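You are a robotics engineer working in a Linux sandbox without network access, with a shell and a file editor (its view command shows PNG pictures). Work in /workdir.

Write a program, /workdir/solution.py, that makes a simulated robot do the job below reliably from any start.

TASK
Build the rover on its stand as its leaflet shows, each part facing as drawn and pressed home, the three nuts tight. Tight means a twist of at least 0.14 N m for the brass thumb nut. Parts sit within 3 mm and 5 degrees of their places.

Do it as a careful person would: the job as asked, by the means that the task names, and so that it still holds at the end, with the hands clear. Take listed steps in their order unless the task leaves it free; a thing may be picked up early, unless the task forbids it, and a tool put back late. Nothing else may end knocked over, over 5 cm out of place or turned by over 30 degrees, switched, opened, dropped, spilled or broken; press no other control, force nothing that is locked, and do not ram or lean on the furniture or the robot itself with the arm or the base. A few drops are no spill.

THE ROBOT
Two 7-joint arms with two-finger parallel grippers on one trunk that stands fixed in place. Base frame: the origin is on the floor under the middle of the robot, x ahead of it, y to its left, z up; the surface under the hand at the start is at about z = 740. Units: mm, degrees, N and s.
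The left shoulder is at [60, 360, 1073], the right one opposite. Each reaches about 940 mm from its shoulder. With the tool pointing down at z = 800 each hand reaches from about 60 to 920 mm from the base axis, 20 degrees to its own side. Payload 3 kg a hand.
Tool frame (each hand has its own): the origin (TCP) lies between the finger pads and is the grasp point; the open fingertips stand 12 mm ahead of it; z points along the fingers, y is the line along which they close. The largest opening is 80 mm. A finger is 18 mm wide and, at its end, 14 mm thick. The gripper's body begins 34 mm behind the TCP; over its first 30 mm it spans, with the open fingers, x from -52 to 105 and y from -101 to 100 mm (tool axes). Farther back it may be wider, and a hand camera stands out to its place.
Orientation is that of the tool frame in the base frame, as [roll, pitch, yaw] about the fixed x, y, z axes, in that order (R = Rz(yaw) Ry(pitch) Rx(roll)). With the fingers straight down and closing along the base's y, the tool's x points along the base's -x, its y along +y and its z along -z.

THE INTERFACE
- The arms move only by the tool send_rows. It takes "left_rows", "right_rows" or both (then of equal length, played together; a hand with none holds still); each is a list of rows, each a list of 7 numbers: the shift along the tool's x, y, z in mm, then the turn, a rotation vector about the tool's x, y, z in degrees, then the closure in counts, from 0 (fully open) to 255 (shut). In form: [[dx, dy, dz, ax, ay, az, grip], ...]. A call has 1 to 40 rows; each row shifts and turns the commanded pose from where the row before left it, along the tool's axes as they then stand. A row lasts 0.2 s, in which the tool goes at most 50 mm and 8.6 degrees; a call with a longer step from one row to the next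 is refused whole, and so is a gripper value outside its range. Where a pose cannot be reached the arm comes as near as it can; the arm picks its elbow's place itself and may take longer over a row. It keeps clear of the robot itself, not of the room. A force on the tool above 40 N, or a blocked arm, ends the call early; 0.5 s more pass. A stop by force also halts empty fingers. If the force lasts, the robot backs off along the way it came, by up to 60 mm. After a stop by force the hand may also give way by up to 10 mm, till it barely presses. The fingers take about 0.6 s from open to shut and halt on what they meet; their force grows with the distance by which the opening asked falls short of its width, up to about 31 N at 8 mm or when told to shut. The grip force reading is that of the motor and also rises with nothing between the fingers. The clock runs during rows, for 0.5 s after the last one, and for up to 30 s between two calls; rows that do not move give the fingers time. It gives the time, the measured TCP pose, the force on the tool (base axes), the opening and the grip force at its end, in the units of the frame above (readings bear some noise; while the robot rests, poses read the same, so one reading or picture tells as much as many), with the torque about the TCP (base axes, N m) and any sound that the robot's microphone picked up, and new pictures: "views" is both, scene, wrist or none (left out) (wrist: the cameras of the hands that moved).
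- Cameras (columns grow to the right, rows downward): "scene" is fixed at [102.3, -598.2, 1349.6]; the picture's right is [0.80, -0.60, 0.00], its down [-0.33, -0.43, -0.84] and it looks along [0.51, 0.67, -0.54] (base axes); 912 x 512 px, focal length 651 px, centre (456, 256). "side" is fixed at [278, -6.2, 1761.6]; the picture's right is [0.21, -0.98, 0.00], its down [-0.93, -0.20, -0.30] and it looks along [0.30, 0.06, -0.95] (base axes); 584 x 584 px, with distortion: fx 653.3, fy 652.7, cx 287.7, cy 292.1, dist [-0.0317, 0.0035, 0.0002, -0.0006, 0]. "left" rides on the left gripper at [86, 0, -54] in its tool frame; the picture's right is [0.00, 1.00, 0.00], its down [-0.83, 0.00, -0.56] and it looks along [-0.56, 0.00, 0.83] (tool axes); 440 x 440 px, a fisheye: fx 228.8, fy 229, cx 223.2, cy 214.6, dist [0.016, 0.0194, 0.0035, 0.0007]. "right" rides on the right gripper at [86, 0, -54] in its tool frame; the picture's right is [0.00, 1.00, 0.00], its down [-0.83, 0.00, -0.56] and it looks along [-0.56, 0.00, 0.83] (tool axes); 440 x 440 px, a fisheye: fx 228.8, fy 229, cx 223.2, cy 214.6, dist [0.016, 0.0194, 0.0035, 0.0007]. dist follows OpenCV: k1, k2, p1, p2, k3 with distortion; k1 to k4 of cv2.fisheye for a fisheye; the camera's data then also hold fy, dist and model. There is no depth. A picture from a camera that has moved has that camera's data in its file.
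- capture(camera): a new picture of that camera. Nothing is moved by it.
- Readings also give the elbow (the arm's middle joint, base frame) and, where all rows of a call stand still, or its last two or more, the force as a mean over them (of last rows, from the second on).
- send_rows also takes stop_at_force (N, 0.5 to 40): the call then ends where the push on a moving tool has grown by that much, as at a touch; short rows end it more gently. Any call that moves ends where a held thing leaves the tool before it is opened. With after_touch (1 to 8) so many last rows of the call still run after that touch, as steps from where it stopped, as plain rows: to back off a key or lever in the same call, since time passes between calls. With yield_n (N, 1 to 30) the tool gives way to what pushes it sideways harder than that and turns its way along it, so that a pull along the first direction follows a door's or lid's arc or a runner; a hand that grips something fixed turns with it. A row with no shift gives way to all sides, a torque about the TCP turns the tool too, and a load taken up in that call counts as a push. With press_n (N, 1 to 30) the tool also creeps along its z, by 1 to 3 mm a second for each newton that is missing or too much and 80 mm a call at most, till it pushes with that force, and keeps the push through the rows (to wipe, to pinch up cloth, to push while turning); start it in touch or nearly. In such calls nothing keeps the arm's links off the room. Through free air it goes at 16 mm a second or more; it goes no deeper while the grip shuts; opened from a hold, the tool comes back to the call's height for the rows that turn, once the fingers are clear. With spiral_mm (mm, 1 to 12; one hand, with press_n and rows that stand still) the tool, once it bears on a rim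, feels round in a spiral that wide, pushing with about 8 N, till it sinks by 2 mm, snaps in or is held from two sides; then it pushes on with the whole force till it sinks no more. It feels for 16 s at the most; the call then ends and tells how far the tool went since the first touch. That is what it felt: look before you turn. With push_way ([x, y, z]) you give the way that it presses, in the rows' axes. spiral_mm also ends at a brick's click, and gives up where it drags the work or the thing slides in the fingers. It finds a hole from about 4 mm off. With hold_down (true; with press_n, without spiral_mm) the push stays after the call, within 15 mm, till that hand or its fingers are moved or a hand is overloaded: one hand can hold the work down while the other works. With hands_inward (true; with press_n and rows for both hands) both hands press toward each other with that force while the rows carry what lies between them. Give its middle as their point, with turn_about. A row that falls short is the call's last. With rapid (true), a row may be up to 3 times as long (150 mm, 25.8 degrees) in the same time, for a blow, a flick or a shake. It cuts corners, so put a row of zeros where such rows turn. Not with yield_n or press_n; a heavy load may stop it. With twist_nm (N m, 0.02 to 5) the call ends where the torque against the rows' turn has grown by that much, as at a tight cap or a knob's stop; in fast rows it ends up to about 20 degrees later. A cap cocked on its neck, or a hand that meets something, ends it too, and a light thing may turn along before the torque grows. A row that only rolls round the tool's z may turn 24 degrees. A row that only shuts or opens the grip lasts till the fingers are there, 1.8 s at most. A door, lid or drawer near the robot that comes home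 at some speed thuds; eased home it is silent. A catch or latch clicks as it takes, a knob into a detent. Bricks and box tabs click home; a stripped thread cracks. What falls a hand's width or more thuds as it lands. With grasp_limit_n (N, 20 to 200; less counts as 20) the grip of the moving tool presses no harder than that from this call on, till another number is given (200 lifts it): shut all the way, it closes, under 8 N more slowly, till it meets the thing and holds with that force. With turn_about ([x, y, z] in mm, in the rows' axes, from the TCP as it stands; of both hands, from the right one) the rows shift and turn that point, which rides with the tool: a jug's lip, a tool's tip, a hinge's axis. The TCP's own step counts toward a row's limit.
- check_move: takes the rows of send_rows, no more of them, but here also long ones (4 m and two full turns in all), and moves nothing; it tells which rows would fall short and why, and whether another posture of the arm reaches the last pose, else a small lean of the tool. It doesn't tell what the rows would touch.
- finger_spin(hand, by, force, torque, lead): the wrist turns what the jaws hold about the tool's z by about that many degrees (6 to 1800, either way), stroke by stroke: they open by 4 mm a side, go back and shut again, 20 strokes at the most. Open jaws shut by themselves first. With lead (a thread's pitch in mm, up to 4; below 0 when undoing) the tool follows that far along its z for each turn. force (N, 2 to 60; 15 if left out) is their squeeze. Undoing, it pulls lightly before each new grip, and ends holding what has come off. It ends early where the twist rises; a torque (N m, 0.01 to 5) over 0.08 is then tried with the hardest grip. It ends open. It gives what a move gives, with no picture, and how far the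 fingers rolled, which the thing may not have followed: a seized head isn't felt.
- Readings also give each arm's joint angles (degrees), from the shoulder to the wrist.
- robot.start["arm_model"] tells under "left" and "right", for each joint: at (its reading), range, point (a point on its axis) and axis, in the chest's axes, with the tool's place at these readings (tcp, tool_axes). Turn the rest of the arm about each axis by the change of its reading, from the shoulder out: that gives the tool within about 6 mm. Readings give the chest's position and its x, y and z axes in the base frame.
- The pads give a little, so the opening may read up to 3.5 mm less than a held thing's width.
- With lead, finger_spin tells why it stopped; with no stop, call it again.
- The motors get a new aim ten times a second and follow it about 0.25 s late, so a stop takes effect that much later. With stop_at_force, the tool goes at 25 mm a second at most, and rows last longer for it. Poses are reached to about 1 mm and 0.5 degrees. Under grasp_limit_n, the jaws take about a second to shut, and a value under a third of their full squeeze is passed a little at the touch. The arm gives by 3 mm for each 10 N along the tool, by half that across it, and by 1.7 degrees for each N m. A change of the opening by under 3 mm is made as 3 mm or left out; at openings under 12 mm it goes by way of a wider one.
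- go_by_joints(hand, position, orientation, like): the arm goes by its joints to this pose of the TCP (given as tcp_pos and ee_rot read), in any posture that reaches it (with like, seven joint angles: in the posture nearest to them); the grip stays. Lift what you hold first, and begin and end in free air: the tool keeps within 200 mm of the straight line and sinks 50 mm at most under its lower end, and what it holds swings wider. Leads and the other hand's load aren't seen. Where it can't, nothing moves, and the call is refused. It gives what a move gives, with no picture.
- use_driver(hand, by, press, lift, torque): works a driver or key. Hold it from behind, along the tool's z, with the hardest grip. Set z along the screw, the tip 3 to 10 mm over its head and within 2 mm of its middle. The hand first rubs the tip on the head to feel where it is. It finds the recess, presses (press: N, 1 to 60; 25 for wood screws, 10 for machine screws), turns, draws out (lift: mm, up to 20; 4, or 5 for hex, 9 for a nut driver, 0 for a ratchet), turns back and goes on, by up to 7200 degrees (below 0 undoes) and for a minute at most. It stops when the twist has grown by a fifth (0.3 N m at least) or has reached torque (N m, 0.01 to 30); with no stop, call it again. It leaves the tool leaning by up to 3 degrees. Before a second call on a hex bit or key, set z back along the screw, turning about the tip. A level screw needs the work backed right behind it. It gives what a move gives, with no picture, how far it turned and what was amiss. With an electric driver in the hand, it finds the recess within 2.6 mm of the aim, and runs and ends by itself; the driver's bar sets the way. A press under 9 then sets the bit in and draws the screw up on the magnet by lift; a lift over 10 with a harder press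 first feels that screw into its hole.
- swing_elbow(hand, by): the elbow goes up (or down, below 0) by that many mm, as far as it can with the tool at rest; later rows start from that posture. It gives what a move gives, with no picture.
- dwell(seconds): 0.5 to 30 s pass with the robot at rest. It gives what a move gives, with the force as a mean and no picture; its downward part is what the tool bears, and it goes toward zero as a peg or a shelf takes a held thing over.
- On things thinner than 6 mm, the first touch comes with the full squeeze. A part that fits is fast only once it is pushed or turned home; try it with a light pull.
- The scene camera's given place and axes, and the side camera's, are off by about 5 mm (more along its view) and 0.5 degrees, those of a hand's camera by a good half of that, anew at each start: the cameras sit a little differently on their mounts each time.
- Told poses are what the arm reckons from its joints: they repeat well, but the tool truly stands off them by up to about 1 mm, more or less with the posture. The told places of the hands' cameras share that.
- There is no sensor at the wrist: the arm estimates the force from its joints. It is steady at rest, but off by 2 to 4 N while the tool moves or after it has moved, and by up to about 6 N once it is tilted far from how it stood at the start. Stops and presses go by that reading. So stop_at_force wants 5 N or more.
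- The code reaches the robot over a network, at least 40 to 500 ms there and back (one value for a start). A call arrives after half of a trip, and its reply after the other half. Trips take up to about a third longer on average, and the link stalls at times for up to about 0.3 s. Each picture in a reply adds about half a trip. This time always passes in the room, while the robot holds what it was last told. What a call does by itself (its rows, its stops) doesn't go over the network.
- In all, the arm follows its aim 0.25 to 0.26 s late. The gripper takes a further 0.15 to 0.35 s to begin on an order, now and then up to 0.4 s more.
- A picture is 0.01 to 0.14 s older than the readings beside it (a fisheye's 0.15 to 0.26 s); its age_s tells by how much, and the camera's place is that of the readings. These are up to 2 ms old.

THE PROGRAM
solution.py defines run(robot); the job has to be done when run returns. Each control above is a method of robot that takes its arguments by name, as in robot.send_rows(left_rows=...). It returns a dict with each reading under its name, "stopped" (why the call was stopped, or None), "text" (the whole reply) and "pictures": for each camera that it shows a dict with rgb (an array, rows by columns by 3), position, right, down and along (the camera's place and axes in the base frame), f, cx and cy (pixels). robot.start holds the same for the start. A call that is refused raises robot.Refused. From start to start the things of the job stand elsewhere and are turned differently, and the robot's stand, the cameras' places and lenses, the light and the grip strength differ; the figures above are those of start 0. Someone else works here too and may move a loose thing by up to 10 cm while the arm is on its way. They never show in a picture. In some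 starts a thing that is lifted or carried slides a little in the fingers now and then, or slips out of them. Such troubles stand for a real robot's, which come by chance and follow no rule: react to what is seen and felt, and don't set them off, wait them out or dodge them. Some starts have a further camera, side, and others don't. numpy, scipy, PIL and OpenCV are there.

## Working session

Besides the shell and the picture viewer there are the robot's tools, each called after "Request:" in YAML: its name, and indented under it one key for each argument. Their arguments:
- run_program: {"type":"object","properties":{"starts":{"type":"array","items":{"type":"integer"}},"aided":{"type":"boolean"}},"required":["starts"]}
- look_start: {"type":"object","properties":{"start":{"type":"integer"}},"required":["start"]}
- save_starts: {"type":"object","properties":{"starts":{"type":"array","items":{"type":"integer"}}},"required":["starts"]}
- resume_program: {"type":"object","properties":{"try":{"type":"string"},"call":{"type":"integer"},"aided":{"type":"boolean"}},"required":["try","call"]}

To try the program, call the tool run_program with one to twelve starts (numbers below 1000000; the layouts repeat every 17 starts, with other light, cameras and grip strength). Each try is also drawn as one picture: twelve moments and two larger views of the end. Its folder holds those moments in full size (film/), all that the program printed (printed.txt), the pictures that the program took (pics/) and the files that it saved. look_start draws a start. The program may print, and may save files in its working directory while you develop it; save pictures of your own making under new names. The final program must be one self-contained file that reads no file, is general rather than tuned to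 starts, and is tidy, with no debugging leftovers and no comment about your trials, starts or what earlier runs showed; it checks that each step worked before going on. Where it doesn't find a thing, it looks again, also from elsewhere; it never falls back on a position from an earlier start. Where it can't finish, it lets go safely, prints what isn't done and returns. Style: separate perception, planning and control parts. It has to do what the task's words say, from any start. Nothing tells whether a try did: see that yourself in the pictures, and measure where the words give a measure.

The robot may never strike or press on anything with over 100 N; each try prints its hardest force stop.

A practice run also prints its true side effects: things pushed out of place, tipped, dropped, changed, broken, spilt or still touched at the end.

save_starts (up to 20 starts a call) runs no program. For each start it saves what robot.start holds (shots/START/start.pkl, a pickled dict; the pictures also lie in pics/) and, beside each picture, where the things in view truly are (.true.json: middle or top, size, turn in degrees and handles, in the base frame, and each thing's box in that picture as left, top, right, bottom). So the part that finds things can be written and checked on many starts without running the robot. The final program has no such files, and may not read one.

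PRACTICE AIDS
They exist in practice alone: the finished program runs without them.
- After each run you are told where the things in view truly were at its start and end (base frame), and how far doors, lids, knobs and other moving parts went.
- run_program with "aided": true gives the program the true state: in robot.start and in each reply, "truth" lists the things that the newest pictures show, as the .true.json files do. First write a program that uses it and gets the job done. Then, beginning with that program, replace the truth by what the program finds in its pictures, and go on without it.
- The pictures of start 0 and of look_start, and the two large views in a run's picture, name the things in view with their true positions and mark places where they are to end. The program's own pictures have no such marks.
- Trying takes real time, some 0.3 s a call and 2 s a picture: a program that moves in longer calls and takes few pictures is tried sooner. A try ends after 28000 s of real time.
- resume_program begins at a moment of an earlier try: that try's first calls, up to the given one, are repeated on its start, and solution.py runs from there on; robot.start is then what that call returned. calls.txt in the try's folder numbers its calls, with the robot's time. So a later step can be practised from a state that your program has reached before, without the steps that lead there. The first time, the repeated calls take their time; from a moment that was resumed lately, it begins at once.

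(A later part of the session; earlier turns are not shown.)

```bash
cd /workdir; cat src/g_arm.py src/z_dev.py; cat src/e_work.py
```

```text
# ----------------------------------------------------------------------------
# Control: one arm
# ----------------------------------------------------------------------------


class Setback(Exception):
    """Something didn't go as planned; the step can be tried again."""


class Load:
    """A part in a hand: where it came from, its pose in the tool's frame, and the view of it as it was taken."""

    def __init__(self, kind, grasp, origin, pose, view):
        self.kind, self.grasp, self.origin, self.view = kind, grasp, origin, view
        self.pose = self.pose_as_taken = pose


class Arm:
    """One arm with its hand and camera.  aim is the pose that the rows sent so far add up to."""

    def __init__(self, robot, side):
        self.robot, self.side = robot, side
        self.linkage = Linkage(robot.start, side)
        self.camera = Camera(robot.start["pictures"][side])
        self.snapped, self.parked, self.load = False, False, None
        self._read(robot.start)
        self.aim, self.opening = self.pose.copy(), 80.0

    def _read(self, reply):
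        self.reply = reply
        self.pose = shift(*reply[self.side + "_tcp_pos"])
        self.pose[:3, :3] = Rotation.from_euler("xyz", reply[self.side + "_ee_rot"], degrees=True).as_matrix()
        self.width = reply[self.side + "_gripper_width"]
        self.force = np.array(reply[self.side + "_ft_force"], float)
        self.torque = np.array(reply[self.side + "_torque"], float)
        self.joints = reply[self.side + "_joint angles"]
        self.snapped |= "snap" in reply["text"].partition("heard")[2]
        return reply

    @property
    def empty(self):
        return self.width < 2

    def _rows(self, poses, step):
        """Rows of tenths of a mm or degree, each with the aim that it leads to."""
        rows, aim, last = [], self.aim, self.aim
        for pose in poses:
            way = six(inverse(last) @ pose)
            count = math.ceil(max(length(way[:3]) / step, length(way[3:]) / 8.3) - 0.004)
            for share in range(1, count + 1):
                row = np.round(six(inverse(aim) @ last @ nudge(way * share / count)), 1)
                aim = aim @ nudge(row)
                rows.append((row, aim))
            last = pose if count else last
        return rows

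    def _send(self, rows, rest, bearing=False, **options):
        rows = rows + [(np.zeros(6), rows[-1][1] if rows else self.aim)] * rest
        for start in range(0, len(rows), 40):
            batch = rows[start:start + 40]
            grip = int(np.clip(round(255 * (1 - self.opening / 80)), 0, 255))
            numbers = [[float(value) for value in row] + [grip] for row, _ in batch]
            reply = self._read(self.robot.send_rows(**{self.side + "_rows": numbers}, **options))
            distance, angle = apart(batch[-1][1], self.pose)
            short = bool(reply["stopped"]) or (not bearing and (distance > 6 or angle > 4))
            log_call(self, len(batch), options, distance, angle)  #dev
            self.aim = self.pose.copy() if short or "press_n" in options else batch[-1][1]
            if self.load and self.empty:
                raise Setback("the part slipped out of the fingers")
            if short:
                return False
        return True

    def move(self, *poses, step=45.0, rest=0, **options):
        """Go through the poses and stand still for some rows.  Tells whether the last pose was reached."""
        return self._send(self._rows(poses, step), rest, **options)

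    def roll(self, angle):
        """Turn about the tool's own z, which may go faster than other turns."""
        count = math.ceil(abs(angle) / 23.5)
        row = np.array([0, 0, 0, 0, 0, round(angle / count, 1)])
        return self._send([(row, self.aim @ nudge(row * (n + 1))) for n in range(count)], 0)

    def circle(self, centre, angle, sink=0.0, **options):
        """Turn clockwise about the upright through a point, sinking a little on the way."""
        shares = np.linspace(0, 1, math.ceil(abs(angle) / (4 if options else 8)) + 1)[1:]
        return self.move(*(raised(spun(self.aim, centre, -angle * share), -sink * share) for share in shares), **options)

    def rise(self, height=Planner.LOOK_HEIGHT):
        self.move(raised(self.aim, 12), raised(self.aim, height), step=12)

    def settle(self, goal, within=0.35):
        """Go to a pose in free air, then take out what the joints' friction leaves."""
        reached = self.move(goal, step=12, rest=1)
        for _ in range(2):
            if reached and max(apart(self.pose, goal)) > within:
                self.aim = self.pose.copy()
                reached = self.move(goal, rest=1)
        return reached

    def feel(self, goal, step=3):
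        """Go slowly toward a pose.  A touch counts when it is felt twice at one place.  Tells whether the way was free."""
        touched = None
        for _ in range(5):
            if self.move(goal, step=step, stop_at_force=7):
                return True
            if touched is not None and apart(touched, self.pose)[0] < 1.5:
                break
            touched = self.pose
        return False

    def spiral(self, way, force, width):
        """Feel round for a hole, pushing along a way."""
        self.move(rest=3, press_n=force, spiral_mm=width, push_way=[float(value) for value in way @ self.pose[:3, :3]])

    def push(self, way, forces):
        """Bear straight along a way with one force after another till something snaps, then ease off."""
        idle, free = self.force, True
        for force in forces:
            missing = force * way + self.force - idle
            free = self.move(moved(self.aim, 0.15 * missing + 0.22 * (missing @ way) * way), step=3, rest=1, bearing=True)
            if self.snapped or not free:
                break
        if free:
            self.move(placed(self.aim, self.pose[:3, 3]), step=5, rest=1)

    def jaws(self, opening, rest=1):
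        self.opening = opening
        self.move(rest=rest)

    def let_go(self, opening):
        held, self.load = self.width, None
        for more in 0, 3, 6:
            self.jaws(min(max(opening, held + 3) + more, 80), 2)
            if self.width > held + 1.8:
                return

    def askew(self):
        """Whether the elbow or the wrist has wandered far from its plain posture."""
        return abs(self.joints[2]) > 45 or abs(self.joints[4]) > 115

    def straighten(self):
        if abs(self.joints[2]) > 25 or abs(self.joints[4]) > 60:
            position, orientation = (self.reply[self.side + name] for name in ("_tcp_pos", "_ee_rot"))
            with contextlib.suppress(self.robot.Refused):
                self._read(self.robot.go_by_joints(hand=self.side, position=position, orientation=orientation, like=[0, -20, 0, 140, 0, 60, 0]))
                log_call(self, 0, {'joints': 1}, 0, 0)  #dev
                self.aim = self.pose.copy()

    def view(self):
        self.move(rest=1)
        reply = self.robot.capture(camera=self.side)
        count_picture()  #dev
        return View(self.camera, reply["pictures"][self.side], self.pose, self.width)
import os, pickle, re, time
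np.set_printoptions(suppress=True, linewidth=220, precision=1)
START = int((re.findall(r'start(\d+)', os.getcwd()) or [0])[-1])
_LOG = [None, 0, 0.0]
def log(*a):
    if _LOG[0] is None: _LOG[0] = open('log.txt', 'a')
    print(f'[{_LOG[1]} t={_LOG[2]:.0f}]', *[f'{x:.2f}' if isinstance(x, float) else x for x in a], file=_LOG[0], flush=True)
def log_call(arm, n, options, distance, angle):
    _LOG[1] += 1; _LOG[2] = arm.reply['t']
    heard = re.findall('heard.*', arm.reply['text'])
    opts = {k: v for k, v in options.items() if k != 'push_way'}
    log('   .', arm.side[0], f'n={n}', opts or '', arm.pose[:3, 3], f'yaw={yaw_and_lean(arm.pose)[0]:.0f} err={distance:.1f}/{angle:.1f} w={arm.width}', 'F', arm.force,
        'T', arm.torque.round(2).tolist(), 'q', np.round(arm.joints).astype(int), (arm.reply['stopped'] or '')[:130], *heard)
_PIC = [0]
def count_picture():
    _PIC[0] += 1; _LOG[1] += 1
def keep(label, view, scene):
    side = 'left' if view.camera is _CAMS.get('left') else 'right'
    rec = dict(label=label, pic=_PIC[0], call=_LOG[1], side=side, tool=view.tool, width=view.width, mount=view.camera.mount, bench=view.camera.bench,
               scene=[([(s.material, s.pose, s.half, s.round) for s in shape], pose) for shape, pose in scene])
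    pickle.dump(rec, open('views.pkl', 'ab')); log('    pic', _PIC[0], label)
_CAMS = {}
# ----------------------------------------------------------------------------
# Perception: what is known of the workplace, and how pictures bring it up to date
# ----------------------------------------------------------------------------


def starting_pose(kind):
    return shift(z=BENCH_TOP + CRADLE_HEIGHT * (kind == "wheel"))


def covers(kind, pose, point, margin):
    """Whether a point lies over a thing."""
    level = spun(pose, pose[:3, 3], -heading(pose[:3, 0]))
    outline = carry(level, cloud(kind, 12))[:, :2]
    point = carry(level @ inverse(pose), point)[:2]
    return bool((outline.min(0) - margin < point).all() and (point < outline.max(0) + margin).all())


def hub_outward(sights, pose):
    """A wheel's pose, turned round if its hub is seen on the other face."""
    vote = 0.0
    for sight in sights:
        eye = carry(inverse(pose), sight.view.pose[:3, 3])
        face = carry(pose @ shift(y=9.5 * np.sign(eye[1])) @ turn(x=90), grid((0, 0), 9, 0, 1.5))
        orange, clear = sight.sample(sight.classes[..., CLASSES.index("orange")], face)
        vote += np.sign(eye[1]) * (eye[1] / length(eye) ** 2) ** 2 * clear.min() * (min(orange.mean() / 255, 0.2) - 0.08)
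    return pose @ turn(z=180) if vote > 0 else pose


def find_chassis(sight, middle):
    places = guesses([sight], "chassis", [shift(z=BENCH_TOP + CHASSIS_HEIGHT)], middle, 400, 1)
    finds = [settled([sight], "chassis", poses) for poses in places]
    log('chassis', [(round(f.score, 2), f.pose[:3, 3]) for f in finds])  #dev
    return max(finds, key=merit).pose if any(find.score > 0.6 for find in finds) else None


class Workplace:
    """The rover as far as it is built, and the things around it."""

    BIG_TO_SMALL = "deck", "bumper", "yellow motor", "blue motor", "wheel", "battery", "sensor", "radio", "driver", "nut", "sleeve"
    LIKE, SURE = 0.58, 0.88

    def __init__(self, sights, close_views, guess):
        """Fitting the chassis and its stand to views from several sides also tells how the cameras are mounted."""
        guess = settled(sights, "chassis", [guess]).pose
        bodies = [Body(SHAPES[kind], guess, (5, 5, 0.05, 0.02, 0.02, 3)) for kind in ("chassis", "stand")]
        refine(close_views, bodies, levels=(4, 3, 2, 2, 1, 1, 0.5, 0.5, 0, 0, 0), mounts=True)
        self.chassis, self.stand = (body.pose for body in bodies)
        self.bench = Bench(sights, self.stand[:3, 3])
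        self.bench.account_for("stand", self.stand)
        self.fitted, self.loose, self.cradles, self.impostors = [], [], [], []

    def seat(self, step):
        return self.chassis @ step.seat

    def way(self, step):
        return self.chassis[:3, :3] @ step.way

    def scene(self, without=(), fitted=None):
        """Kinds and poses of all known things."""
        parts = [(step.kind, self.seat(step)) for step in (self.fitted if fitted is None else fitted)]
        return [("stand", self.stand), ("chassis", self.chassis)] + parts + self._unbuilt(without)

    def _unbuilt(self, without=()):
        return [("cradle", pose) for pose in self.cradles] + [(find.kind, find.pose) for find in self.loose if find not in without]

    @staticmethod
    def _shapes_near(pose, scene):
        return [(SHAPES[kind], other) for kind, other in scene if length(other[:3, 3] - pose[:3, 3]) < 170]

    def finds(self, kind):
        return [find for find in self.loose if find.kind == kind]

    def missing(self, kind):
        return sum(step.kind == kind and step not in self.fitted for step in STEPS) - len(self.finds(kind))

    def may_lie_at(self, kind, point, width):
        """Whether a part is to be looked for at a point, up to width on either side of the stand."""
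        return (abs(point[1] - self.stand[1, 3]) < width and self.bench.is_open(point)
                and all(name != kind or length((point - pose[:3, 3])[:2]) > 20 for name, pose in self.impostors))

    def take_stock(self, sights, width):
        """Search some sights for the parts whose places aren't known, standing as they were laid out."""
        def allowed(point):
            known = [("chassis", self.chassis)] + [(other.kind, other.pose) for other in self.loose]
            return self.may_lie_at(kind, point, width) and not any(covers(name, pose, point, 5) for name, pose in known)

        for kind in (kind for kind in self.BIG_TO_SMALL if self.missing(kind) > 0):
            count, shape = self.missing(kind), "cradled wheel" if kind == "wheel" else kind
            places = guesses(sights, shape, [starting_pose(kind)], self.stand[:3, 3], width + 20, count, allowed)
            finds = sorted((settled(sights, shape, poses) for poses in places), key=merit, reverse=True)
            log('stock', kind, [(round(float(f.score), 2), f.pose[:2, 3].round().tolist(), round(heading(f.pose[:3, 0]))) for f in finds])  #dev
            for find in finds:
                if find.score > self.LIKE and self.missing(kind) > 0 and allowed(find.pose[:3, 3]):
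                    self.add(Find(kind, find.pose, find.score), sights)
                    self.cradles += [find.pose] if kind == "wheel" else []

    def search(self, sights, kind, middle, reach):
        """The best match for a part that may have fallen: on any of its sides, on the bench or on top of the rover."""
        def allowed(point):
            return self.may_lie_at(kind, point, 440) and covers("stand", self.stand, point, 20 if level else -15) == bool(level)

        scene, finds = self.scene(), [Find(kind, shift(*middle), 0.0)]
        twins = [carry(pose, centre_of_mass(kind)) for name, pose in scene if name == kind]
        for sight in sights:
            sight.discount([(SHAPES[name], pose) for name, pose in scene])
        for level in 0, 34, 48, 62:
            lies = [raised(pose, level) for pose in rests(kind) + [starting_pose(kind)] * (kind == "wheel")]
            places = guesses(sights, kind, lies, middle, reach, 1, allowed)[:2]
            for play, poses in itertools.product((5,) if level else (0, 5), places):
                find = settled(sights, kind, poses, self._shapes_near(poses[0], scene), play)
                find.score -= 0.01 * play
                log('  search', kind, level, play, len(poses), find.score, carry(find.pose, centre_of_mass(kind)), 'up', find.pose[2, :3].round(2).tolist())  #dev
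                if (find.fallen or not play) and all(length(carry(find.pose, centre_of_mass(kind)) - twin) > 10 for twin in twins):
                    finds.append(find)
                    if find.score > self.SURE:
                        return find
        return max(finds, key=merit)

    def add(self, find, sights):
        if find.kind == "wheel":
            find.pose = hub_outward(sights, find.pose)
        self.loose.append(find)
        self.bench.account_for(find.kind, find.pose)

    def sighting(self, find, view, spread):
        """A loose part, fitted to a close view within some mm of where it was."""
        shape, sight = SHAPES[find.kind], Sight(view)
        others = self._shapes_near(find.pose, self.scene([find]))
        guess = sight.match(shape, find.pose, spread, others)[1] if spread > 2 else find.pose
        spin, play = 0 if stands_on_end(find.kind, guess) else 2 * spread, 0.2 * spread * find.fallen
        body = Body(shape, guess, (spread, spread, play, 2 * play, 2 * play, spin), shift(*carry(guess, centre_of_mass(find.kind))))
        pose = refine([view], [body], others, (2, 1, 1, 0.5, 0, 0))
        seen = Find(find.kind, hub_outward([sight], pose) if find.kind == "wheel" else pose, sight.likeness(shape, pose, others))
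        log('confirm', find.kind, seen.score, six(inverse(find.pose) @ pose)[[0, 1, 5]]); keep('confirm', view, [(shape, pose)] + others)  #dev
        return seen

    def confirm(self, find, view):
        """Whether a loose part is seen near its place, which is then brought up to date."""
        seen = self.sighting(find, view, 6)
        if seen.score > self.LIKE:
            find.pose = seen.pose
        return seen.score > self.LIKE

    def at_seat(self, view, step):
        """How far from its seat, as a vector, a part is seen on the rover; None where it isn't seen there."""
        shape, seat = SHAPES[step.kind], self.seat(step)
        built = [(SHAPES["chassis"], np.eye(4))] + [(SHAPES[other.kind], other.seat) for other in self.fitted if other is not step]
        rover = Body(merged(built), self.chassis, (0.8, 0.8, 0.4, 0.05, 0.05, 0.6))
        middle = shift(*cloud(step.kind, 12).mean(0))
        part = Body(shape, seat, (0.4, 0.4, 4, 1, 1, 0) if step.kind == "nut" else (1, 1, 1.5, 2, 2, 2), seat @ middle)
        if step.kind == "nut":
            part.step[2] = 3
            part.pose = raised(seat, 3)
        others = self._shapes_near(seat, [("stand", self.stand)] + self._unbuilt())
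        refine([view], [part, rover], others, (3, 2, 1, 1, 0.5, 0, 0))
        score = Sight(view).likeness(shape, part.pose, others + [(rover.shape, rover.pose)])
        error = (part.pose @ middle - rover.pose @ step.seat @ middle)[:3, 3]
        log('seat', step.name, score, error, 'rover', rover.step); keep('seat', view, [(shape, part.pose), (rover.shape, rover.pose)] + others)  #dev
        return error if score > self.LIKE - 0.03 else None
```

```bash
cd /workdir; cat src/h_job.py
```

```text
# ----------------------------------------------------------------------------
# Control: the job
# ----------------------------------------------------------------------------


class Builder:
    ATTEMPTS = 12
    THREAD_PITCH, TIGHT = 1.25, 0.14

    def __init__(self, robot):
        self.robot = robot
        self.arms = {side: Arm(robot, side) for side in ("left", "right")}
        _CAMS.update({side: arm.camera for side, arm in self.arms.items()})  #dev
        self.work, self.shunned, self.last_seen, self.thread, self.trouble = None, [], {}, 0.0, ""
        self.chance = np.random.default_rng(0)

    # Moving about

    def planner(self, without=(), fitted=None):
        relief = Relief(self.work.bench, self.work.scene(without, fitted))
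        return Planner({side: arm.linkage for side, arm in self.arms.items()}, relief, self.shunned)

    def use(self, side):
        """One arm, with the other out of its way."""
        for arm in self.arms.values():
            if arm.side != side or arm.askew():
                self.park(arm)
        self.arms[side].parked = False
        return self.arms[side]

    def park(self, arm):
        if not arm.parked:
            self.travel(arm, tool_pose((430, -arm.linkage.sense * 600, 1030), 180 - arm.linkage.sense * 25))
            arm.straighten()
            arm.parked = True
        return True

    def legs(self, arm, goal):
        if self.work is None:
            return [arm.linkage.sweep(arm.aim, goal, arm.joints[6])]
        points = [HAND_POINTS, finger_points(round(max(arm.width, arm.opening)))]
        points += [carry(arm.load.pose, cloud(arm.load.kind, 4))] if arm.load else []
        return self.planner().route(arm.side, arm.aim, goal, arm.joints[6], np.vstack(points))

    def travel(self, arm, goal):
        for _ in range(3):
            if all(arm.move(*leg, step=45 if len(leg) > 1 else 30) for leg in self.legs(arm, goal)):
                if apart(arm.aim, arm.pose)[0] > 1.3:
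                    arm.settle(goal, 1.3)
                return
            if length(arm.force) > 12:
                arm.rise(30)
                break
        raise Setback("the arm fell short")

    def look(self, side, point, yaw=180, tilt=15, ahead=190):
        """A list with a view of a point, or with none where the arm can't get one."""
        relief = self.work and self.planner().relief
        for pose in self.arms[side].linkage.vantages(np.asarray(point, float), yaw, tilt, ahead):
            if not relief or relief.room(carry(pose, HAND_POINTS) - 15 * UP, 10) == 10:
                arm = self.use(side)
                self.attempt(self.travel, arm, pose)
                return [arm.view()]
        return []

    def nearer_side(self, point):
        return min(self.arms, key=lambda side: length(point - self.arms[side].linkage.shoulder) + 40 * self.arms[side].parked)

    def sides(self):
        """Both arms' names, the one at work first."""
        return sorted(self.arms, key=lambda side: self.arms[side].parked)

    # Finding things

    def sweep_bench(self, side, middle):
        """Views of one arm's side of the bench."""
        sense, spots = -self.arms[side].linkage.sense, ((-30, 100, 290), (60, 190, 190), (-140, 170, 190))
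        return sum((self.look(side, (middle[0] + x, middle[1] + sense * y, BENCH_TOP), ahead=ahead) for x, y, ahead in spots), [])

    def look_for_chassis(self):
        for side, (x, y) in itertools.product(self.arms, ((650, 100), (650, 0), (560, 260))):
            spot = x, -self.arms[side].linkage.sense * y, BENCH_TOP
            for view in self.look(side, spot, ahead=290):
                guess = find_chassis(Sight(view), spot)
                if guess is not None:
                    return guess
        raise Setback("the chassis isn't found")

    def survey(self):
        guess, views, close = self.look_for_chassis(), [], []
        for side in self.sides():
            sense, wide = self.arms[side].linkage.sense, self.sweep_bench(side, guess[:3, 3])
            ways = (180 + sense * 90, 0), (180, 0), (180 - sense * 90, 20)
            around = sum((self.look(side, guess[:3, 3], yaw, tilt, 115) for yaw, tilt in ways), [])
            views, close = views + wide + around, close + wide[:1] + around
        sights = [Sight(view) for view in views]
        self.work = Workplace(sights, close, guess)
        log('chassis', six(self.work.chassis), 'stand', six(self.work.stand), [arm.camera.mount for arm in self.arms.values()])  #dev
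        self.work.take_stock(sights, self.work.stand[:3, 3], 380)
        if any(self.work.missing(step.kind) for step in STEPS):
            self.search_bench()
        return True

    def look_for(self, kind):
        """Search where a part was last seen, then all over the bench."""
        work, spot = self.work, self.last_seen.pop(kind, None)
        missing = work.missing(kind)
        if spot is not None:
            spot, side, sights = np.r_[spot[:2], BENCH_TOP], self.nearer_side(spot), []
            for yaw, ahead in (180, 190), (110, 150), (250, 150):
                sights += [Sight(view) for view in self.look(side, spot, yaw, 10, ahead)]
                if len(sights) > 1:
                    work.take_stock(sights, spot, 190, 440, [kind])
                if work.missing(kind) < missing:
                    return
        self.search_bench()

    def search_bench(self):
        middle, views = self.work.stand[:3, 3] + np.r_[self.chance.uniform(-30, 30, 2), 0], []
        for side in self.sides():
            sense = -self.arms[side].linkage.sense
            views += self.sweep_bench(side, middle)
            for x, y, yaw in (-140, 20, 180), (20, 100, 180 - sense * 70), (-30, 300, 180):
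                views += self.look(side, (middle[0] + x, middle[1] + sense * y, BENCH_TOP), yaw, 10, 150)
        self.work.take_stock([Sight(view) for view in views], middle, 450, 440)

    def lose(self, find, impostor=False):
        self.work.loose.remove(find)
        self.last_seen[find.kind] = find.pose[:3, 3]
        if impostor:
            self.work.impostors.append((find.kind, find.pose))

    def check_neighbours(self, arm, find):
        view = arm.view()
        sight = Sight(view)
        for other in self.work.loose[:]:
            near = other is not find and apart(other.pose, find.pose)[0] < 200
            if near and sight.worth(SHAPES[other.kind], other.pose) > 0 and not self.work.confirm(other, view):
                self.lose(other)

    # Taking, carrying and setting down

    def ways(self, step):
        """The further poses that the tool takes at a seat, as changes in the base frame."""
        if step.kind == "nut":
            return [spun(np.eye(4), self.work.seat(step)[:3, 3], angle) for angle in (-30, -60)]
        return [shift(*-self.work.way(step) * (step.entry + 8))] if step.kind == "wheel" else []

    def choose(self, step):
        """A loose part for a step, its transfer, and whether that leads straight to the seat."""
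        options, seat, ways = [], self.work.seat(step), self.ways(step)
        for find in sorted(self.work.finds(step.kind), key=lambda find: -find.score):
            doubt, planner = 20 * max(0.0, 0.72 - find.score), self.planner([find])
            limit = min([cost for cost, *_ in options], default=math.inf) - doubt
            transfer = planner.transfer(step.kind, find.pose, seat, ways, limit)
            options.append((transfer.cost + doubt, find, transfer, planner))
        _, find, transfer, planner = min(options, key=first)
        if transfer.cost > 3 and step.kind != "wheel" and not find.relayed:
            relay = planner.relay(step.kind, find.pose, seat, ways, transfer.cost - 2)
            if relay.cost < math.inf:
                return find, relay, False
        return find, transfer, True

    def take(self, find, transfer):
        """Look at a loose part, close the fingers on it, and check the hold."""
        arm, grasp, pick, planned = self.use(transfer.side), transfer.grasp, transfer.pick, find.pose
        log('take', find.kind, find.pose[:3, 3], transfer.side, f'cost {transfer.cost:.1f} tilt {grasp.tilt} skew {grasp.skew} width {grasp.width:.1f} pick {pick.cost:.1f} open {pick.opening:.0f} place {transfer.place.cost:.1f}', np.round(arm.linkage.posture(pick.tool)), np.round(arm.linkage.posture(transfer.place.tool)))  #dev
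        arm.opening = pick.opening
        self.travel(arm, raised(pick.tool, Planner.LOOK_HEIGHT))
        if not self.work.confirm(find, arm.view()):
            self.lose(find, find.score < 0.7)
            raise Setback("the part isn't where it was")
        change, (distance, angle) = find.pose @ inverse(planned), apart(planned, find.pose)
        if distance > 5 or angle > 6:
            raise Setback("the part has moved")
        tool = change @ pick.tool
        arm.move(raised(tool, 42), step=8)
        if not arm.feel(tool, 5) and apart(arm.pose, tool)[0] > 3:
            self.shunned.append(tool)
            arm.rise()
            self.check_neighbours(arm, find)
            raise Setback("something is in the way of the hand")
        seen = self.work.sighting(find, arm.view(), 2)
        if seen.score < 0.45 or apart(seen.pose, find.pose)[0] > 5.5:
            self.shunned.append(tool)
            arm.rise()
            raise Setback("the part isn't between the fingers")
        arm.jaws(0, 2)
        if arm.empty or not (grasp.skew or -2.8 < arm.width - grasp.width < 1.2):
            self.shunned.append(tool)
            self.lose(find, arm.empty and find.score < 0.7)
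            arm.let_go(pick.opening)
            arm.rise()
            raise Setback("the fingers didn't close on the part")
        x, _, z = (inverse(arm.pose) @ change @ pick.part @ grasp.pose)[:3, 3]
        load = Load(find.kind, grasp, find.pose, shift(x, 0, z) @ inverse(grasp.pose), arm.view())
        keep('taken', load.view, [(SHAPES[load.kind], load.view.tool @ load.pose)])  #dev
        self.work.loose.remove(find)
        arm.load = load
        arm.rise(35)
        return arm

    def check_hold(self, arm):
        """See whether the load has slid in the fingers, and by how much."""
        load, view = arm.load, arm.view()
        slide, score = slide_between(load.view, view, SHAPES[load.kind], load.pose_as_taken)
        load.pose = slide @ load.pose_as_taken
        log('  slide', six(shift(z=-7) @ slide @ shift(z=7))[[0, 2, 4]], 'score', score, 'width', view.width, load.view.width); keep('hover', view, [(SHAPES[load.kind], view.tool @ load.pose)])  #dev
        if score < 0.18 or abs(view.width - load.view.width) > 2.5:
            raise Setback("the part sits badly in the fingers")

    def set_down(self, arm, hold):
        """Lower the load till it rests, let go, and see where it is."""
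        find = Find(arm.load.kind, hold.part, 0.9)
        self.travel(arm, raised(hold.tool, 30))
        arm.feel(raised(hold.tool, -6), 4)
        arm.let_go(max(hold.opening, arm.width + 6))
        find.relayed = True
        self.work.loose.append(find)
        arm.rise()
        view = arm.view()
        if not self.work.confirm(find, view):
            self.lose(find)
            self.work.take_stock([Sight(view)], find.pose[:3, 3], 60, 440, [find.kind])

    def put_aside(self, arm):
        """Set the load down where there is room, however it sits in the fingers."""
        load, planner = arm.load, self.planner()
        grasp = Grasp(inverse(load.pose), arm.width + 1, 0, 0, 0)
        stops = [load.origin] if load.kind == "wheel" else [load.origin] + sum(planner.stops(load.kind), [])
        hold = min((planner.hold(arm.side, grasp, lookalikes(load.kind, stop), planner.PICK_GAPS) for stop in stops), key=price)
        if hold.cost == math.inf:
            hold = Hold(0, load.origin, load.origin @ load.grasp.pose, arm.width + 10)
        self.set_down(arm, hold)

    def move_away(self, find):
        """Take a loose part to a free spot from which it can be fitted later."""
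        step = [step for step in STEPS if step.kind == find.kind][-1]
        relay = self.planner([find]).relay(find.kind, find.pose, self.work.seat(step))
        log('move away', find.kind, relay.cost)  #dev
        if relay.cost < math.inf:
            self.set_down(self.take(find, relay), relay.place)
        return relay.cost < math.inf

    def clear_the_way(self):
        """Move those parts now that the growing rover would hem in."""
        turns = {step.kind: index for index, step in enumerate(STEPS) if step.kind not in ("battery", "wheel")}
        for find in self.work.loose[:]:
            if find in self.work.loose and find.kind in turns and apart(find.pose, self.work.stand)[0] < 200:
                if not self.planner([find], STEPS[:turns[find.kind]]).picks(find.kind, find.pose, 7):
                    self.attempt(self.move_away, find)
                    self.empty_hands()

    def unblock(self, find):
        """Move a neighbour that keeps the hand from a part; failing that, have the part looked at afresh."""
        others = [other for other in self.work.loose if other is not find and other.kind != "wheel"]
        for other in sorted(others, key=lambda other: apart(other.pose, find.pose)[0])[:3]:
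            if self.planner([find, other]).picks(find.kind, find.pose) and self.move_away(other):
                return
        self.lose(find, find.score < 0.7)

    # Fitting parts

    def depth(self, arm, step):
        """How far the load still is from its seat, along the way that it goes in."""
        return (self.work.seat(step) - arm.pose @ arm.load.pose)[:3, 3] @ self.work.way(step)

    def offer(self, arm, step, place):
        """Bring the load just before its seat, allowing for how it sits in the fingers."""
        way, hover = self.work.way(step), step.entry + (8 if step.kind == "wheel" else 14)
        goal = place.part @ inverse(arm.load.pose)
        if apart(arm.aim, goal)[0] > hover + 6 or apart(arm.aim, goal)[1] > 5:
            self.travel(arm, moved(goal, -way * hover))
        self.check_hold(arm)
        goal = place.part @ inverse(arm.load.pose)
        if max(apart(goal, place.tool)) > 3:
            grasp, planner = Grasp(inverse(arm.load.pose), arm.load.grasp.width, 0, 0, 0), self.planner()
            hold = planner.hold(arm.side, grasp, lookalikes(step.kind, self.work.seat(step)), planner.RELEASE_GAPS, self.ways(step))
            log('  replanned hold', hold.cost, place.cost)  #dev
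            if hold.cost > place.cost + 3:
                raise Setback("the part has slid too far in the fingers")
            place, goal = hold, hold.tool
            if max(apart(arm.aim, moved(goal, -way * hover))) > 10:
                self.travel(arm, moved(goal, -way * hover))
        arm.move(moved(goal, -way * hover))
        if not arm.feel(moved(goal, -way * (step.entry + 3)), 4) and self.depth(arm, step) > step.entry + 4.5:
            arm.move(moved(goal, -way * hover), step=6)
            raise Setback("something is in the way of the part")
        arm.settle(moved(goal, -way * (step.entry + 3)))
        return place

    def enter(self, arm, step):
        """Feel the load into its socket or onto its stud, and press it home.  Tells whether it is there."""
        way = self.work.way(step)
        for _ in range(2):
            arm.feel(moved(arm.aim, way * (self.depth(arm, step) + 3)))
            log('  felt', step.name, self.depth(arm, step))  #dev
            if self.depth(arm, step) > step.inside - 0.5 and not arm.snapped:
                arm.spiral(way, 14 if step.snaps else 8, 3.5)
                log('  spiral', step.name, self.depth(arm, step), 'lateral', six(inverse(self.work.seat(step)) @ arm.pose @ arm.load.pose)[:3], arm.snapped)  #dev
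            depth = self.depth(arm, step)
            if step.snaps and (depth < step.inside + 1.2 or arm.snapped):
                arm.push(way, (14, 20, 24, 28, 31, 31))
                log('  pressed', step.name, self.depth(arm, step), arm.snapped)  #dev
                return arm.snapped
            if depth < step.inside or depth > step.entry - 3:
                return depth < step.inside
        return False

    def insert(self, arm, step, place):
        arm.snapped, way = False, self.work.way(step)
        for _ in range(3):
            place = self.offer(arm, step, place)
            if self.enter(arm, step):
                break
            if not arm.feel(moved(arm.aim, way * (self.depth(arm, step) - step.entry - 8)), 4) and self.depth(arm, step) < 1.5:
                break
        else:
            raise Setback("the part doesn't go in")
        if step.kind == "nut":
            self.thread = step.entry
            arm.move(raised(arm.aim, -1.5))
            arm.circle((arm.pose @ arm.load.pose)[:3, 3], 60)
        arm.let_go(place.opening)
        self.work.fitted.append(step)
        arm.rise()

    def fit(self, step):
        """Take a part to its seat, or at least one stage nearer."""
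        for kind in list(self.last_seen):
            if self.work.missing(kind) > 0:
                self.look_for(kind)
        if not self.work.finds(step.kind):
            self.look_for(step.kind)
        if not self.work.finds(step.kind):
            raise Setback("the part isn't found")
        find, transfer, direct = self.choose(step)
        if transfer.cost == math.inf:
            self.unblock(find)
            raise Setback("there is no way to take the part")
        arm = self.take(find, transfer)
        if direct:
            self.insert(arm, step, transfer.place)
        else:
            self.set_down(arm, transfer.place)

    def check_seat(self, step):
        """How far a fitted part is seen from its seat, if at all.  One that turns up elsewhere counts as loose again."""
        work, side, seat = self.work, self.sides()[0], self.work.seat(step)[:3, 3]
        error = work.at_seat(self.arms[side].view(), step)
        for view in self.look(self.nearer_side(seat), seat, ahead=110) if error is None else ():
            error = work.at_seat(view, step)
        if error is None:
            known = len(work.finds(step.kind))
            work.fitted.remove(step)
            self.last_seen[step.kind] = seat
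            self.attempt(self.look_for, step.kind)
            if len(work.finds(step.kind)) > known:
                raise Setback("the part didn't stay in its place")
            work.fitted.append(step)
        return error

    def tighten(self, step):
        """Run a nut down stroke by stroke, and on till it has borne the twist asked for three times running."""
        centre = self.work.seat(step)[:3, 3]
        stroke = self.planner().stroke(centre)
        if stroke.cost == math.inf:
            raise Setback("there is no way to turn the nut")
        log('stroke', stroke.cost, stroke.side, stroke.grasp.tilt, stroke.start, stroke.arc)  #dev
        arm, grasp, firm = self.use(stroke.side), stroke.grasp, 0
        start = shift(*centre) @ turn(z=stroke.start) @ grasp.pose

        def swing(angle, sink=0.0):
            if grasp.tilt:
                arm.circle(centre, angle, sink)
            else:
                arm.move(raised(arm.aim, -sink / 2))
                arm.roll(angle)

        def level():
            return np.clip(self.thread - 0.7, 0, None)

        arm.opening = grasp.width + 6
        self.travel(arm, raised(start, level() + 25))
        free, self.thread = arm.feel(raised(start, level()), 4), max(self.thread, 0)
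        while free and self.thread > -6:
            arm.settle(raised(start, level()), 0.6)
            arm.jaws(0)
            if abs(arm.width - grasp.width + 1) > 2:
                break
            if self.thread <= 0:
                firm = 0 if arm.circle(centre, 40, 0.3, twist_nm=self.TIGHT) else firm + 1
                log('  twist test', firm)  #dev
            turned, arc = wrap(heading(start[:3, 1]) - heading(arm.aim[:3, 1])), min(stroke.arc, 90) if firm else stroke.arc
            height, self.thread = level(), self.thread - self.THREAD_PITCH * arc / 360
            swing(max(arc - turned, 5), height - level() + 0.3)
            held = arm.torque[2]  #dev
            arm.let_go(grasp.width + 6)
            log('  twist', held - arm.torque[2], 'thread', self.thread)  #dev
            if firm == 3:
                arm.rise()
                return
            swing(-arc)
        arm.let_go(grasp.width + 6)
        arm.rise()
        raise Setback("the nut doesn't get tight")

    def finish(self, step):
        """Check a fitted part, and do up a nut."""
        error = self.check_seat(step)
        if step.kind == "nut":
            self.tighten(step)
            error = self.check_seat(step)
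        if error is None or length(error) > 3.5:
            self.thread = 0.0 if error is None else error[2]
            raise Setback("the part isn't seen in its place")
        return True

    # The whole job

    def attempt(self, action, *arguments):
        """What an action gives, or None after a setback."""
        try:
            return action(*arguments)
        except (Setback, self.robot.Refused) as setback:
            log('SETBACK', setback); print(f'setback [{_LOG[1]}]', getattr(arguments[-1] if arguments else 0, 'name', ''), setback)  #dev
            self.trouble = str(setback)
            return None

    def empty_hands(self):
        for arm in self.arms.values():
            for _ in range(3):
                if arm.load and not arm.empty:
                    self.attempt(self.put_aside, arm)
            if arm.load:
                self.last_seen[arm.load.kind], arm.load = arm.pose[:3, 3], None
                if not arm.empty:
                    arm.feel(placed(arm.aim, np.r_[arm.aim[:2, 3], BENCH_TOP]), 5)
                    arm.let_go(arm.width + 10)
                    arm.rise()

    def do(self, step):
        """Whether a step has been done and checked."""
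        checks = 3 if step.kind == "nut" else 1
        for _ in range(self.ATTEMPTS):
            self.empty_hands()
            if step not in self.work.fitted:
                self.attempt(self.fit, step)
            if step in self.work.fitted:
                if self.attempt(self.finish, step):
                    return True
                checks -= step in self.work.fitted
                if not checks:
                    break
        return False

    def build(self):
        if any(self.attempt(self.survey) for _ in range(2)):
            self.clear_the_way()
            for step in STEPS:
                log('=====', step.name)  #dev
                if not self.do(step):
                    if step not in self.work.fitted:
                        break
                    print(f"Not sure of the {step.name}: {self.trouble}.")
                log('DONE', step.name, True)  #dev
        left = [step.name for step in STEPS if self.work is None or step not in self.work.fitted]
        if left:
            print(f"Not done: {', '.join(left)} ({self.trouble}).")
        self.empty_hands()
        for side in self.sides():
            self.attempt(self.park, self.arms[side])


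def run(robot):
    Builder(robot).build()
```

```bash
cd /workdir; cat src/e_find.py
```

```text
# ----------------------------------------------------------------------------
# Perception: finding things by their colours
# ----------------------------------------------------------------------------

HUES = ("yellow", "orange", "red", "purple", "blue", "teal", "board", "green", "white")
CLASSES = HUES + ("black",)
LIKENESS = dict(brass="yellow", plate="white", tab="white", finger="white", steel="white", hole="black")
CLASS_OF = np.array([[LIKENESS.get(material, material) == name for name in CLASSES] for material in MATERIALS], np.float32)
CLASS_OF[MATERIALS.index("steel"), -2:] = 0.65, 0.15
KEY_COLOURS = {"chassis": "blue", "battery": "green", "bumper": "orange", "sleeve": "white", "yellow motor": "yellow",
               "blue motor": "blue", "deck": "board", "nut": "yellow", "sensor": "teal", "wheel": "black",
               "cradled wheel": "black", "radio": "purple", "driver": "red"}


def ramp(values, low, high):
    return np.clip((values - low) / (high - low), 0, 1)


def chroma(colours):
    return (colours - colours.mean(-1, keepdims=True)) / (colours.sum(-1, keepdims=True) + 0.05)


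def colour_classes(view):
    """For each pixel, how much it belongs to each of CLASSES.  The bench, lit or in shadow, belongs to none."""
    relative = blur(view.image, 0.5) / view.bench.astype(np.float32)
    hue, bright = chroma(relative), relative.mean(2)
    hues = chroma(np.array([COLOURS[name] for name in HUES], np.float32))
    reach, along = (hues * hues).sum(1), hue @ hues.T
    share = np.clip(along / reach, 0, 1.3)
    miss = (hue * hue).sum(2, keepdims=True) - 2 * share * along + share * share * reach
    miss += 0.0006 * (share < 0.3)
    nearness = np.exp((miss.min(2, keepdims=True) - miss) / 0.0006)
    classes = nearness / nearness.sum(2, keepdims=True) * ramp(share, 0.25, 0.7)
    bare = (classes.sum(2) < 0.1) * (bright > 0.3) * view.usable
    small = [cv2.resize(layer, None, fx=0.25, fy=0.25, interpolation=cv2.INTER_AREA) for layer in (bare * bright, bare)]
    total, weight = (blur(layer, 2.5) + 0.02 * blur(layer, 10) + 1e-5 for layer in small)
    bright = bright / cv2.resize(total / weight, bright.shape[::-1])
    classes[..., :-1] *= ramp(bright, 0.1, 0.25)[..., None]
    uncoloured = 1 - classes[..., :-1].sum(2)
    black = uncoloured * ramp(bright, 0.62, 0.38)
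    classes[..., -1] = np.maximum(classes[..., -1] * ramp(bright, 0.38, 0.62), uncoloured * ramp(bright, 1.2, 1.5))
    return np.dstack([classes, black])


class Sight:
    """What a view shows clear of the hand, in colour classes and edges."""

    def __init__(self, view):
        self.view, lens = view, view.lens
        self.classes, self.edges = (255 * colour_classes(view)).astype(np.uint8), view.edges(3)
        fingers = Drawing(lens, view.in_camera([view.fingers]), (0, 0, lens.cols, lens.rows), 1).face > 0
        self.clear = (view.usable > 0) & (cv2.dilate(fingers.astype(np.uint8), np.ones((11, 11), np.uint8)) == 0)
        self.clear[[0, -1]] = self.clear[:, [0, -1]] = False
        self.unexplained = self.classes

    def discount(self, scene):
        """Leave those colours out of any search that the known things of a scene account for."""
        lens = self.view.lens
        drawing = Drawing(lens, self.view.in_camera(scene), (0, 0, lens.cols, lens.rows), 1)
        self.unexplained = self.classes * (cv2.dilate(CLASS_OF[drawing.material[drawing.face]], np.ones((5, 5), np.uint8)) < 0.5)

    def sample(self, layer, points):
        """A layer of the picture at a grid of points in space, and where it counts."""
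        pixels = self.view.pixel(points).astype(np.float32)
        return [cv2.remap(image.astype(np.float32), pixels, None, cv2.INTER_LINEAR) for image in (layer, self.clear)]

    def worth(self, shape, pose):
        """How good a look this is at a thing."""
        middles = carry(pose, [solid.pose[:3, 3] + sign * solid.pose[:3, :3] @ solid.half for solid in shape for sign in (-1, 1)])
        cols, rows = np.clip(self.view.pixel(middles), 0, (self.view.lens.cols - 1, self.view.lens.rows - 1)).astype(int).T
        way = self.view.pose[:3, 3] - pose[:3, 3]
        return max(0.0, 2 * self.clear[rows, cols].mean() - 1) ** 2 * max(way[2], 0) / length(way) ** 2

    def match(self, shape, pose, slack=0.0, others=()):
        """How well a thing's colours match, from 0 to 1, at its best place within slack of a pose; and that place."""
        view = self.view
        scene = view.in_camera([(shape, pose)])
        play = round(slack * view.lens.focal[0] / length(scene[0][1][:3, 3]))
        window = window_around(view.lens, scene, 4)
        if window is None:
            return 0.0, pose
        left, top, right, bottom = window
        drawing = Drawing(view.lens, scene + view.in_camera(others), window, 1)
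        own = drawing.owner[drawing.face] == 0
        clear = self.clear[top:bottom, left:right] & (own | (drawing.face == 0))
        drawn = blur(CLASS_OF[drawing.material[drawing.face]] * own[..., None], 0.7) * clear[..., None]
        around = cv2.dilate(own.astype(np.float32), np.ones((7, 7), np.uint8)) * clear
        rows = np.clip(np.arange(top - play, bottom + play), 0, view.lens.rows - 1)
        cols = np.clip(np.arange(left - play, right + play), 0, view.lens.cols - 1)
        seen = self.classes[np.ix_(rows, cols)] * np.float32(1 / 255)
        extent = (drawn * drawn).sum((0, 1))
        score = np.zeros((2 * play + 1,) * 2)
        for c in np.flatnonzero(extent > 2):
            common = cv2.matchTemplate(seen[..., c].copy(), drawn[..., c].copy(), cv2.TM_CCORR)
            present = cv2.matchTemplate(seen[..., c] ** 2, around, cv2.TM_CCORR)
            score += 2 * common / (present + extent[c]) * extent[c] ** 0.7 / (extent[extent > 2] ** 0.7).sum()
        row, col = np.unravel_index(score.argmax(), score.shape)
        pixel = view.pixel(pose[:3, 3])
        return float(score.max()), placed(pose, view.on_level(pixel + (col - play, row - play), pose[2, 3]))

    def outline(self, shape, pose, others=()):
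        """The share of a thing's edges that the picture shows."""
        view = self.view
        scene = view.in_camera([(shape, pose), view.fingers, *others])
        window = window_around(view.lens, scene[:1], 5)
        if window is None:
            return 0.0
        area, drawing = np.s_[window[1]:window[3], window[0]:window[2]], Drawing(view.lens, scene, window, 2)
        colours = view.tints[drawing.material] * drawing.lighting(view.up)[:, None]
        colours[0] = view.bench
        own = (drawing.owner[drawing.foremost(2)[0]] == 0) & (view.usable[area] > 0)
        own &= blur(drawing.per_pixel((drawing.material == VAGUE)[drawing.face]), 1.0) < 0.05
        drawn = edge_field(blur(drawing.per_pixel(colours[drawing.face]), 1.0), view.bench, 0.04, 5) * own[..., None]
        return float((self.edges[area] * drawn).sum() / (np.linalg.norm(drawn, axis=2).sum() + 1))

    def likeness(self, shape, pose, others=()):
        """How well both the colours and the edges of a thing match at a pose."""
        colours = self.match(shape, pose, 1.0, others)[0]
        return min(0.5 * colours + self.outline(shape, pose, others), 1.3 * colours)


def grid(middle, reach, height, step):
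    """Points on a level square; the first index counts along x."""
    along = np.arange(-reach, reach + step, step, dtype=float)
    x, y = np.meshgrid(middle[0] + along, middle[1] + along, indexing="ij")
    return np.dstack([x, y, np.full(x.shape, float(height))])


def colour_spots(sights, name, points, size):
    """The places, strongest first, where the sights agree on a patch of a colour."""
    total, weight = 0.0, 0.05
    for sight in sights:
        values, clear = sight.sample(sight.unexplained[..., CLASSES.index(name)], points)
        total, weight = total + values * clear / 255, weight + clear
    sigma = size / (points[1, 0, 0] - points[0, 0, 0])
    strength = blur(total / weight, sigma) - blur(total / weight, 2 * sigma)
    peaks = (strength == cv2.dilate(strength, np.ones((2 * int(2 * sigma) + 1,) * 2, np.uint8))) & (strength > 0.02)
    return points[peaks][np.argsort(-strength[peaks])]


class Find:
    def __init__(self, kind, pose, score):
        self.kind, self.pose, self.score, self.relayed = kind, pose, score, False

    @property
    def fallen(self):
        return has_fallen(self.kind, self.pose)


def merit(find):
    return find.score


def best_sights(sights, shape, pose, count):
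    ranked = sorted(((sight.worth(shape, pose), n) for n, sight in enumerate(sights)), reverse=True)
    return [sights[n] for worth, n in ranked[:count] if worth > 0.35 * ranked[0][0] > 0]


def guesses(sights, kind, lies, middle, reach, count, allowed=lambda point: True):
    """Where things of a kind may lie, in one of some ways, within reach of a point.  For each place its rival poses."""
    shape, key = SHAPES[kind], CLASSES.index(KEY_COLOURS[kind])
    keyed = [carry(solid.pose, Drawing.CORNERS * solid.half) for solid in shape if CLASS_OF[solid.material, key] == 1]
    anchor = np.average(np.mean(keyed, 1), 0, np.ptp(keyed, axis=1).prod(1))
    _, width, span = np.sort(np.ptp(np.vstack(keyed), axis=0))
    size = 0.3 * math.sqrt(width * span)
    points = grid(middle, reach, np.median([carry(lie, anchor)[2] for lie in lies]), max(2.5, size / 4))
    spots = [spot for spot in colour_spots(sights, CLASSES[key], points, size) if allowed(spot)]
    places = []
    for spot in spots[:count * (12 if ROUND.get(kind) == 2 else 2) + 3]:
        trials = []
        for lie in lies:
            poses = [shift(*spot[:2]) @ turn(z=yaw) @ shift(*-carry(lie, anchor)[:2]) @ lie
                     for yaw in range(0, 1 if stands_on_end(kind, lie) else 360, 15)]
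            looks = best_sights(sights, shape, poses[0], 3)
            matches = [[sight.match(shape, pose, 0.5 * (span - width + size) + 6) for sight in looks] for pose in poses]
            matches = [sorted(match, key=first)[len(match) // 3:] for match in matches if match]
            trials += [(np.mean([score for score, _ in match]), match[-1][1], id(lie)) for match in matches]
        rivals = []
        for score, pose, lie in sorted(trials, key=first, reverse=True):
            distinct = all(lie != other or apart(pose, rival)[1] > 40 for _, rival, other in rivals)
            if distinct and score > max([0.4] + [rival[0] - 0.12 for rival in rivals]) and allowed(pose[:3, 3]):
                rivals.append((score, pose, lie))
        places += [rivals[:3 + len(lies)]] if rivals else []
    chosen = []
    for rivals in sorted(places, key=lambda rivals: -rivals[0][0]):
        if all(apart(rivals[0][1], poses[0])[0] > 0.5 * width + 5 for poses in chosen):
            chosen.append([pose for _, pose, _ in rivals])
    return chosen[:3 * count + 1]


def settled(sights, kind, poses, others=(), play=0):
    """A thing, fitted to the best sights of it from the best of some poses.  With play, its height and lean are open too."""
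    shape, finds = SHAPES[kind], [Find(kind, poses[0], 0.0)]
    for pose in poses:
        looks = best_sights(sights, shape, pose, 4)
        if looks:
            body = Body(shape, pose, (8, 8, play, 3 * play, 3 * play, 15), shift(*carry(pose, centre_of_mass(kind))))
            refine([sight.view for sight in looks[:3]], [body], others, (2, 2, 1, 1, 1, 0.5, 0.5, 0) if play else (2, 1, 1, 0.5, 0))
            scores = sorted(sight.likeness(shape, body.pose, others) for sight in looks)
            finds.append(Find(kind, body.pose, np.mean(scores[len(scores) // 3:])))
    return max(finds, key=merit)


class Bench:
    """What the sights show of the bench around the stand: how high its leaflets are, and its clutter may be."""

    REACH, STEP, LEAFLET_SLOPE = 520, 2, 2.3
    FRONT_EDGE, WALL = -252, 350

    def __init__(self, sights, middle):
        self.middle = np.round(middle[:2])
        points = grid(self.middle, self.REACH, BENCH_TOP, self.STEP)
        low, high = (self._share(sights, points + height * UP, lambda classes: classes.sum(2) > 60)[1] for height in (7, 30))
        self.clutter = (low * np.where(high, 75, 25)).astype(np.float32)
        white, hull = self._share(sights, points, lambda classes: classes[..., CLASSES.index("white")] > 100)
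        behind = points[..., 0] > middle[0] + 110
        paper = cv2.morphologyEx((behind & hull & (white > 0.6)).astype(np.uint8), cv2.MORPH_OPEN, np.ones((3, 25), np.uint8))
        paper = cv2.dilate(paper, np.ones((1, 9), np.uint8))
        foot = np.where(paper.any(0), paper.argmax(0), len(paper))
        foot = maximum_filter1d(minimum_filter1d(foot, 41), 41)
        foot = minimum_filter1d(np.where(foot < minimum_filter1d(foot, 81) + 15, foot, len(paper)), 3)
        run = (np.arange(len(paper))[:, None] - foot + 3) * self.STEP
        self.leaflets = np.clip(self.LEAFLET_SLOPE * run, 0, 320).astype(np.float32)
        self.leaflets[points[..., 0] > middle[0] + self.WALL] = 600
        self.cores = minimum_filter1d(self.leaflets, 17)
        self.clutter[points[..., 0] < middle[0] + self.FRONT_EDGE + 8] = 20

    def trim(self, sight):
        """The side edges of the leaflets are drawn in where a further sight shows the bench there."""
        paper, clear = sight.sample(sight.classes[..., -2:].sum(2) > 60, grid(self.middle, self.REACH, BENCH_TOP, self.STEP))
        bare = cv2.erode(((paper < 0.5) & (clear > 0.9)).astype(np.uint8), np.ones((5, 5), np.uint8)) > 0
        self.leaflets[bare] = self.cores[bare]

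    @staticmethod
    def _share(sights, points, test):
        """The share of the sights in which each point passes a test, and whether it does in nearly all of them."""
        total, weight = 0.0, 0.0
        for sight in sights:
            values, clear = sight.sample(test(sight.classes), points)
            total, weight = total + values * clear, weight + clear
        return total / (weight + 1e-3), total >= 0.85 * weight - 0.2

    def cell(self, point):
        return tuple(np.clip(np.round((point[:2] - self.middle + self.REACH) / self.STEP), 0, len(self.clutter) - 1).astype(int))

    def is_open(self, point):
        return point[0] > self.middle[0] + self.FRONT_EDGE + 5 and self.leaflets[self.cell(point + (8, 0, 0))] == 0

    def account_for(self, kind, pose):
        """A thing that is known is no clutter."""
        outline = cv2.convexHull(np.array([self.cell(point)[::-1] for point in carry(pose, cloud(kind, 12))], np.int32))
        cv2.fillConvexPoly(self.clutter, outline, 0)
        cv2.polylines(self.clutter, [outline], True, 0, 32 // self.STEP)
```

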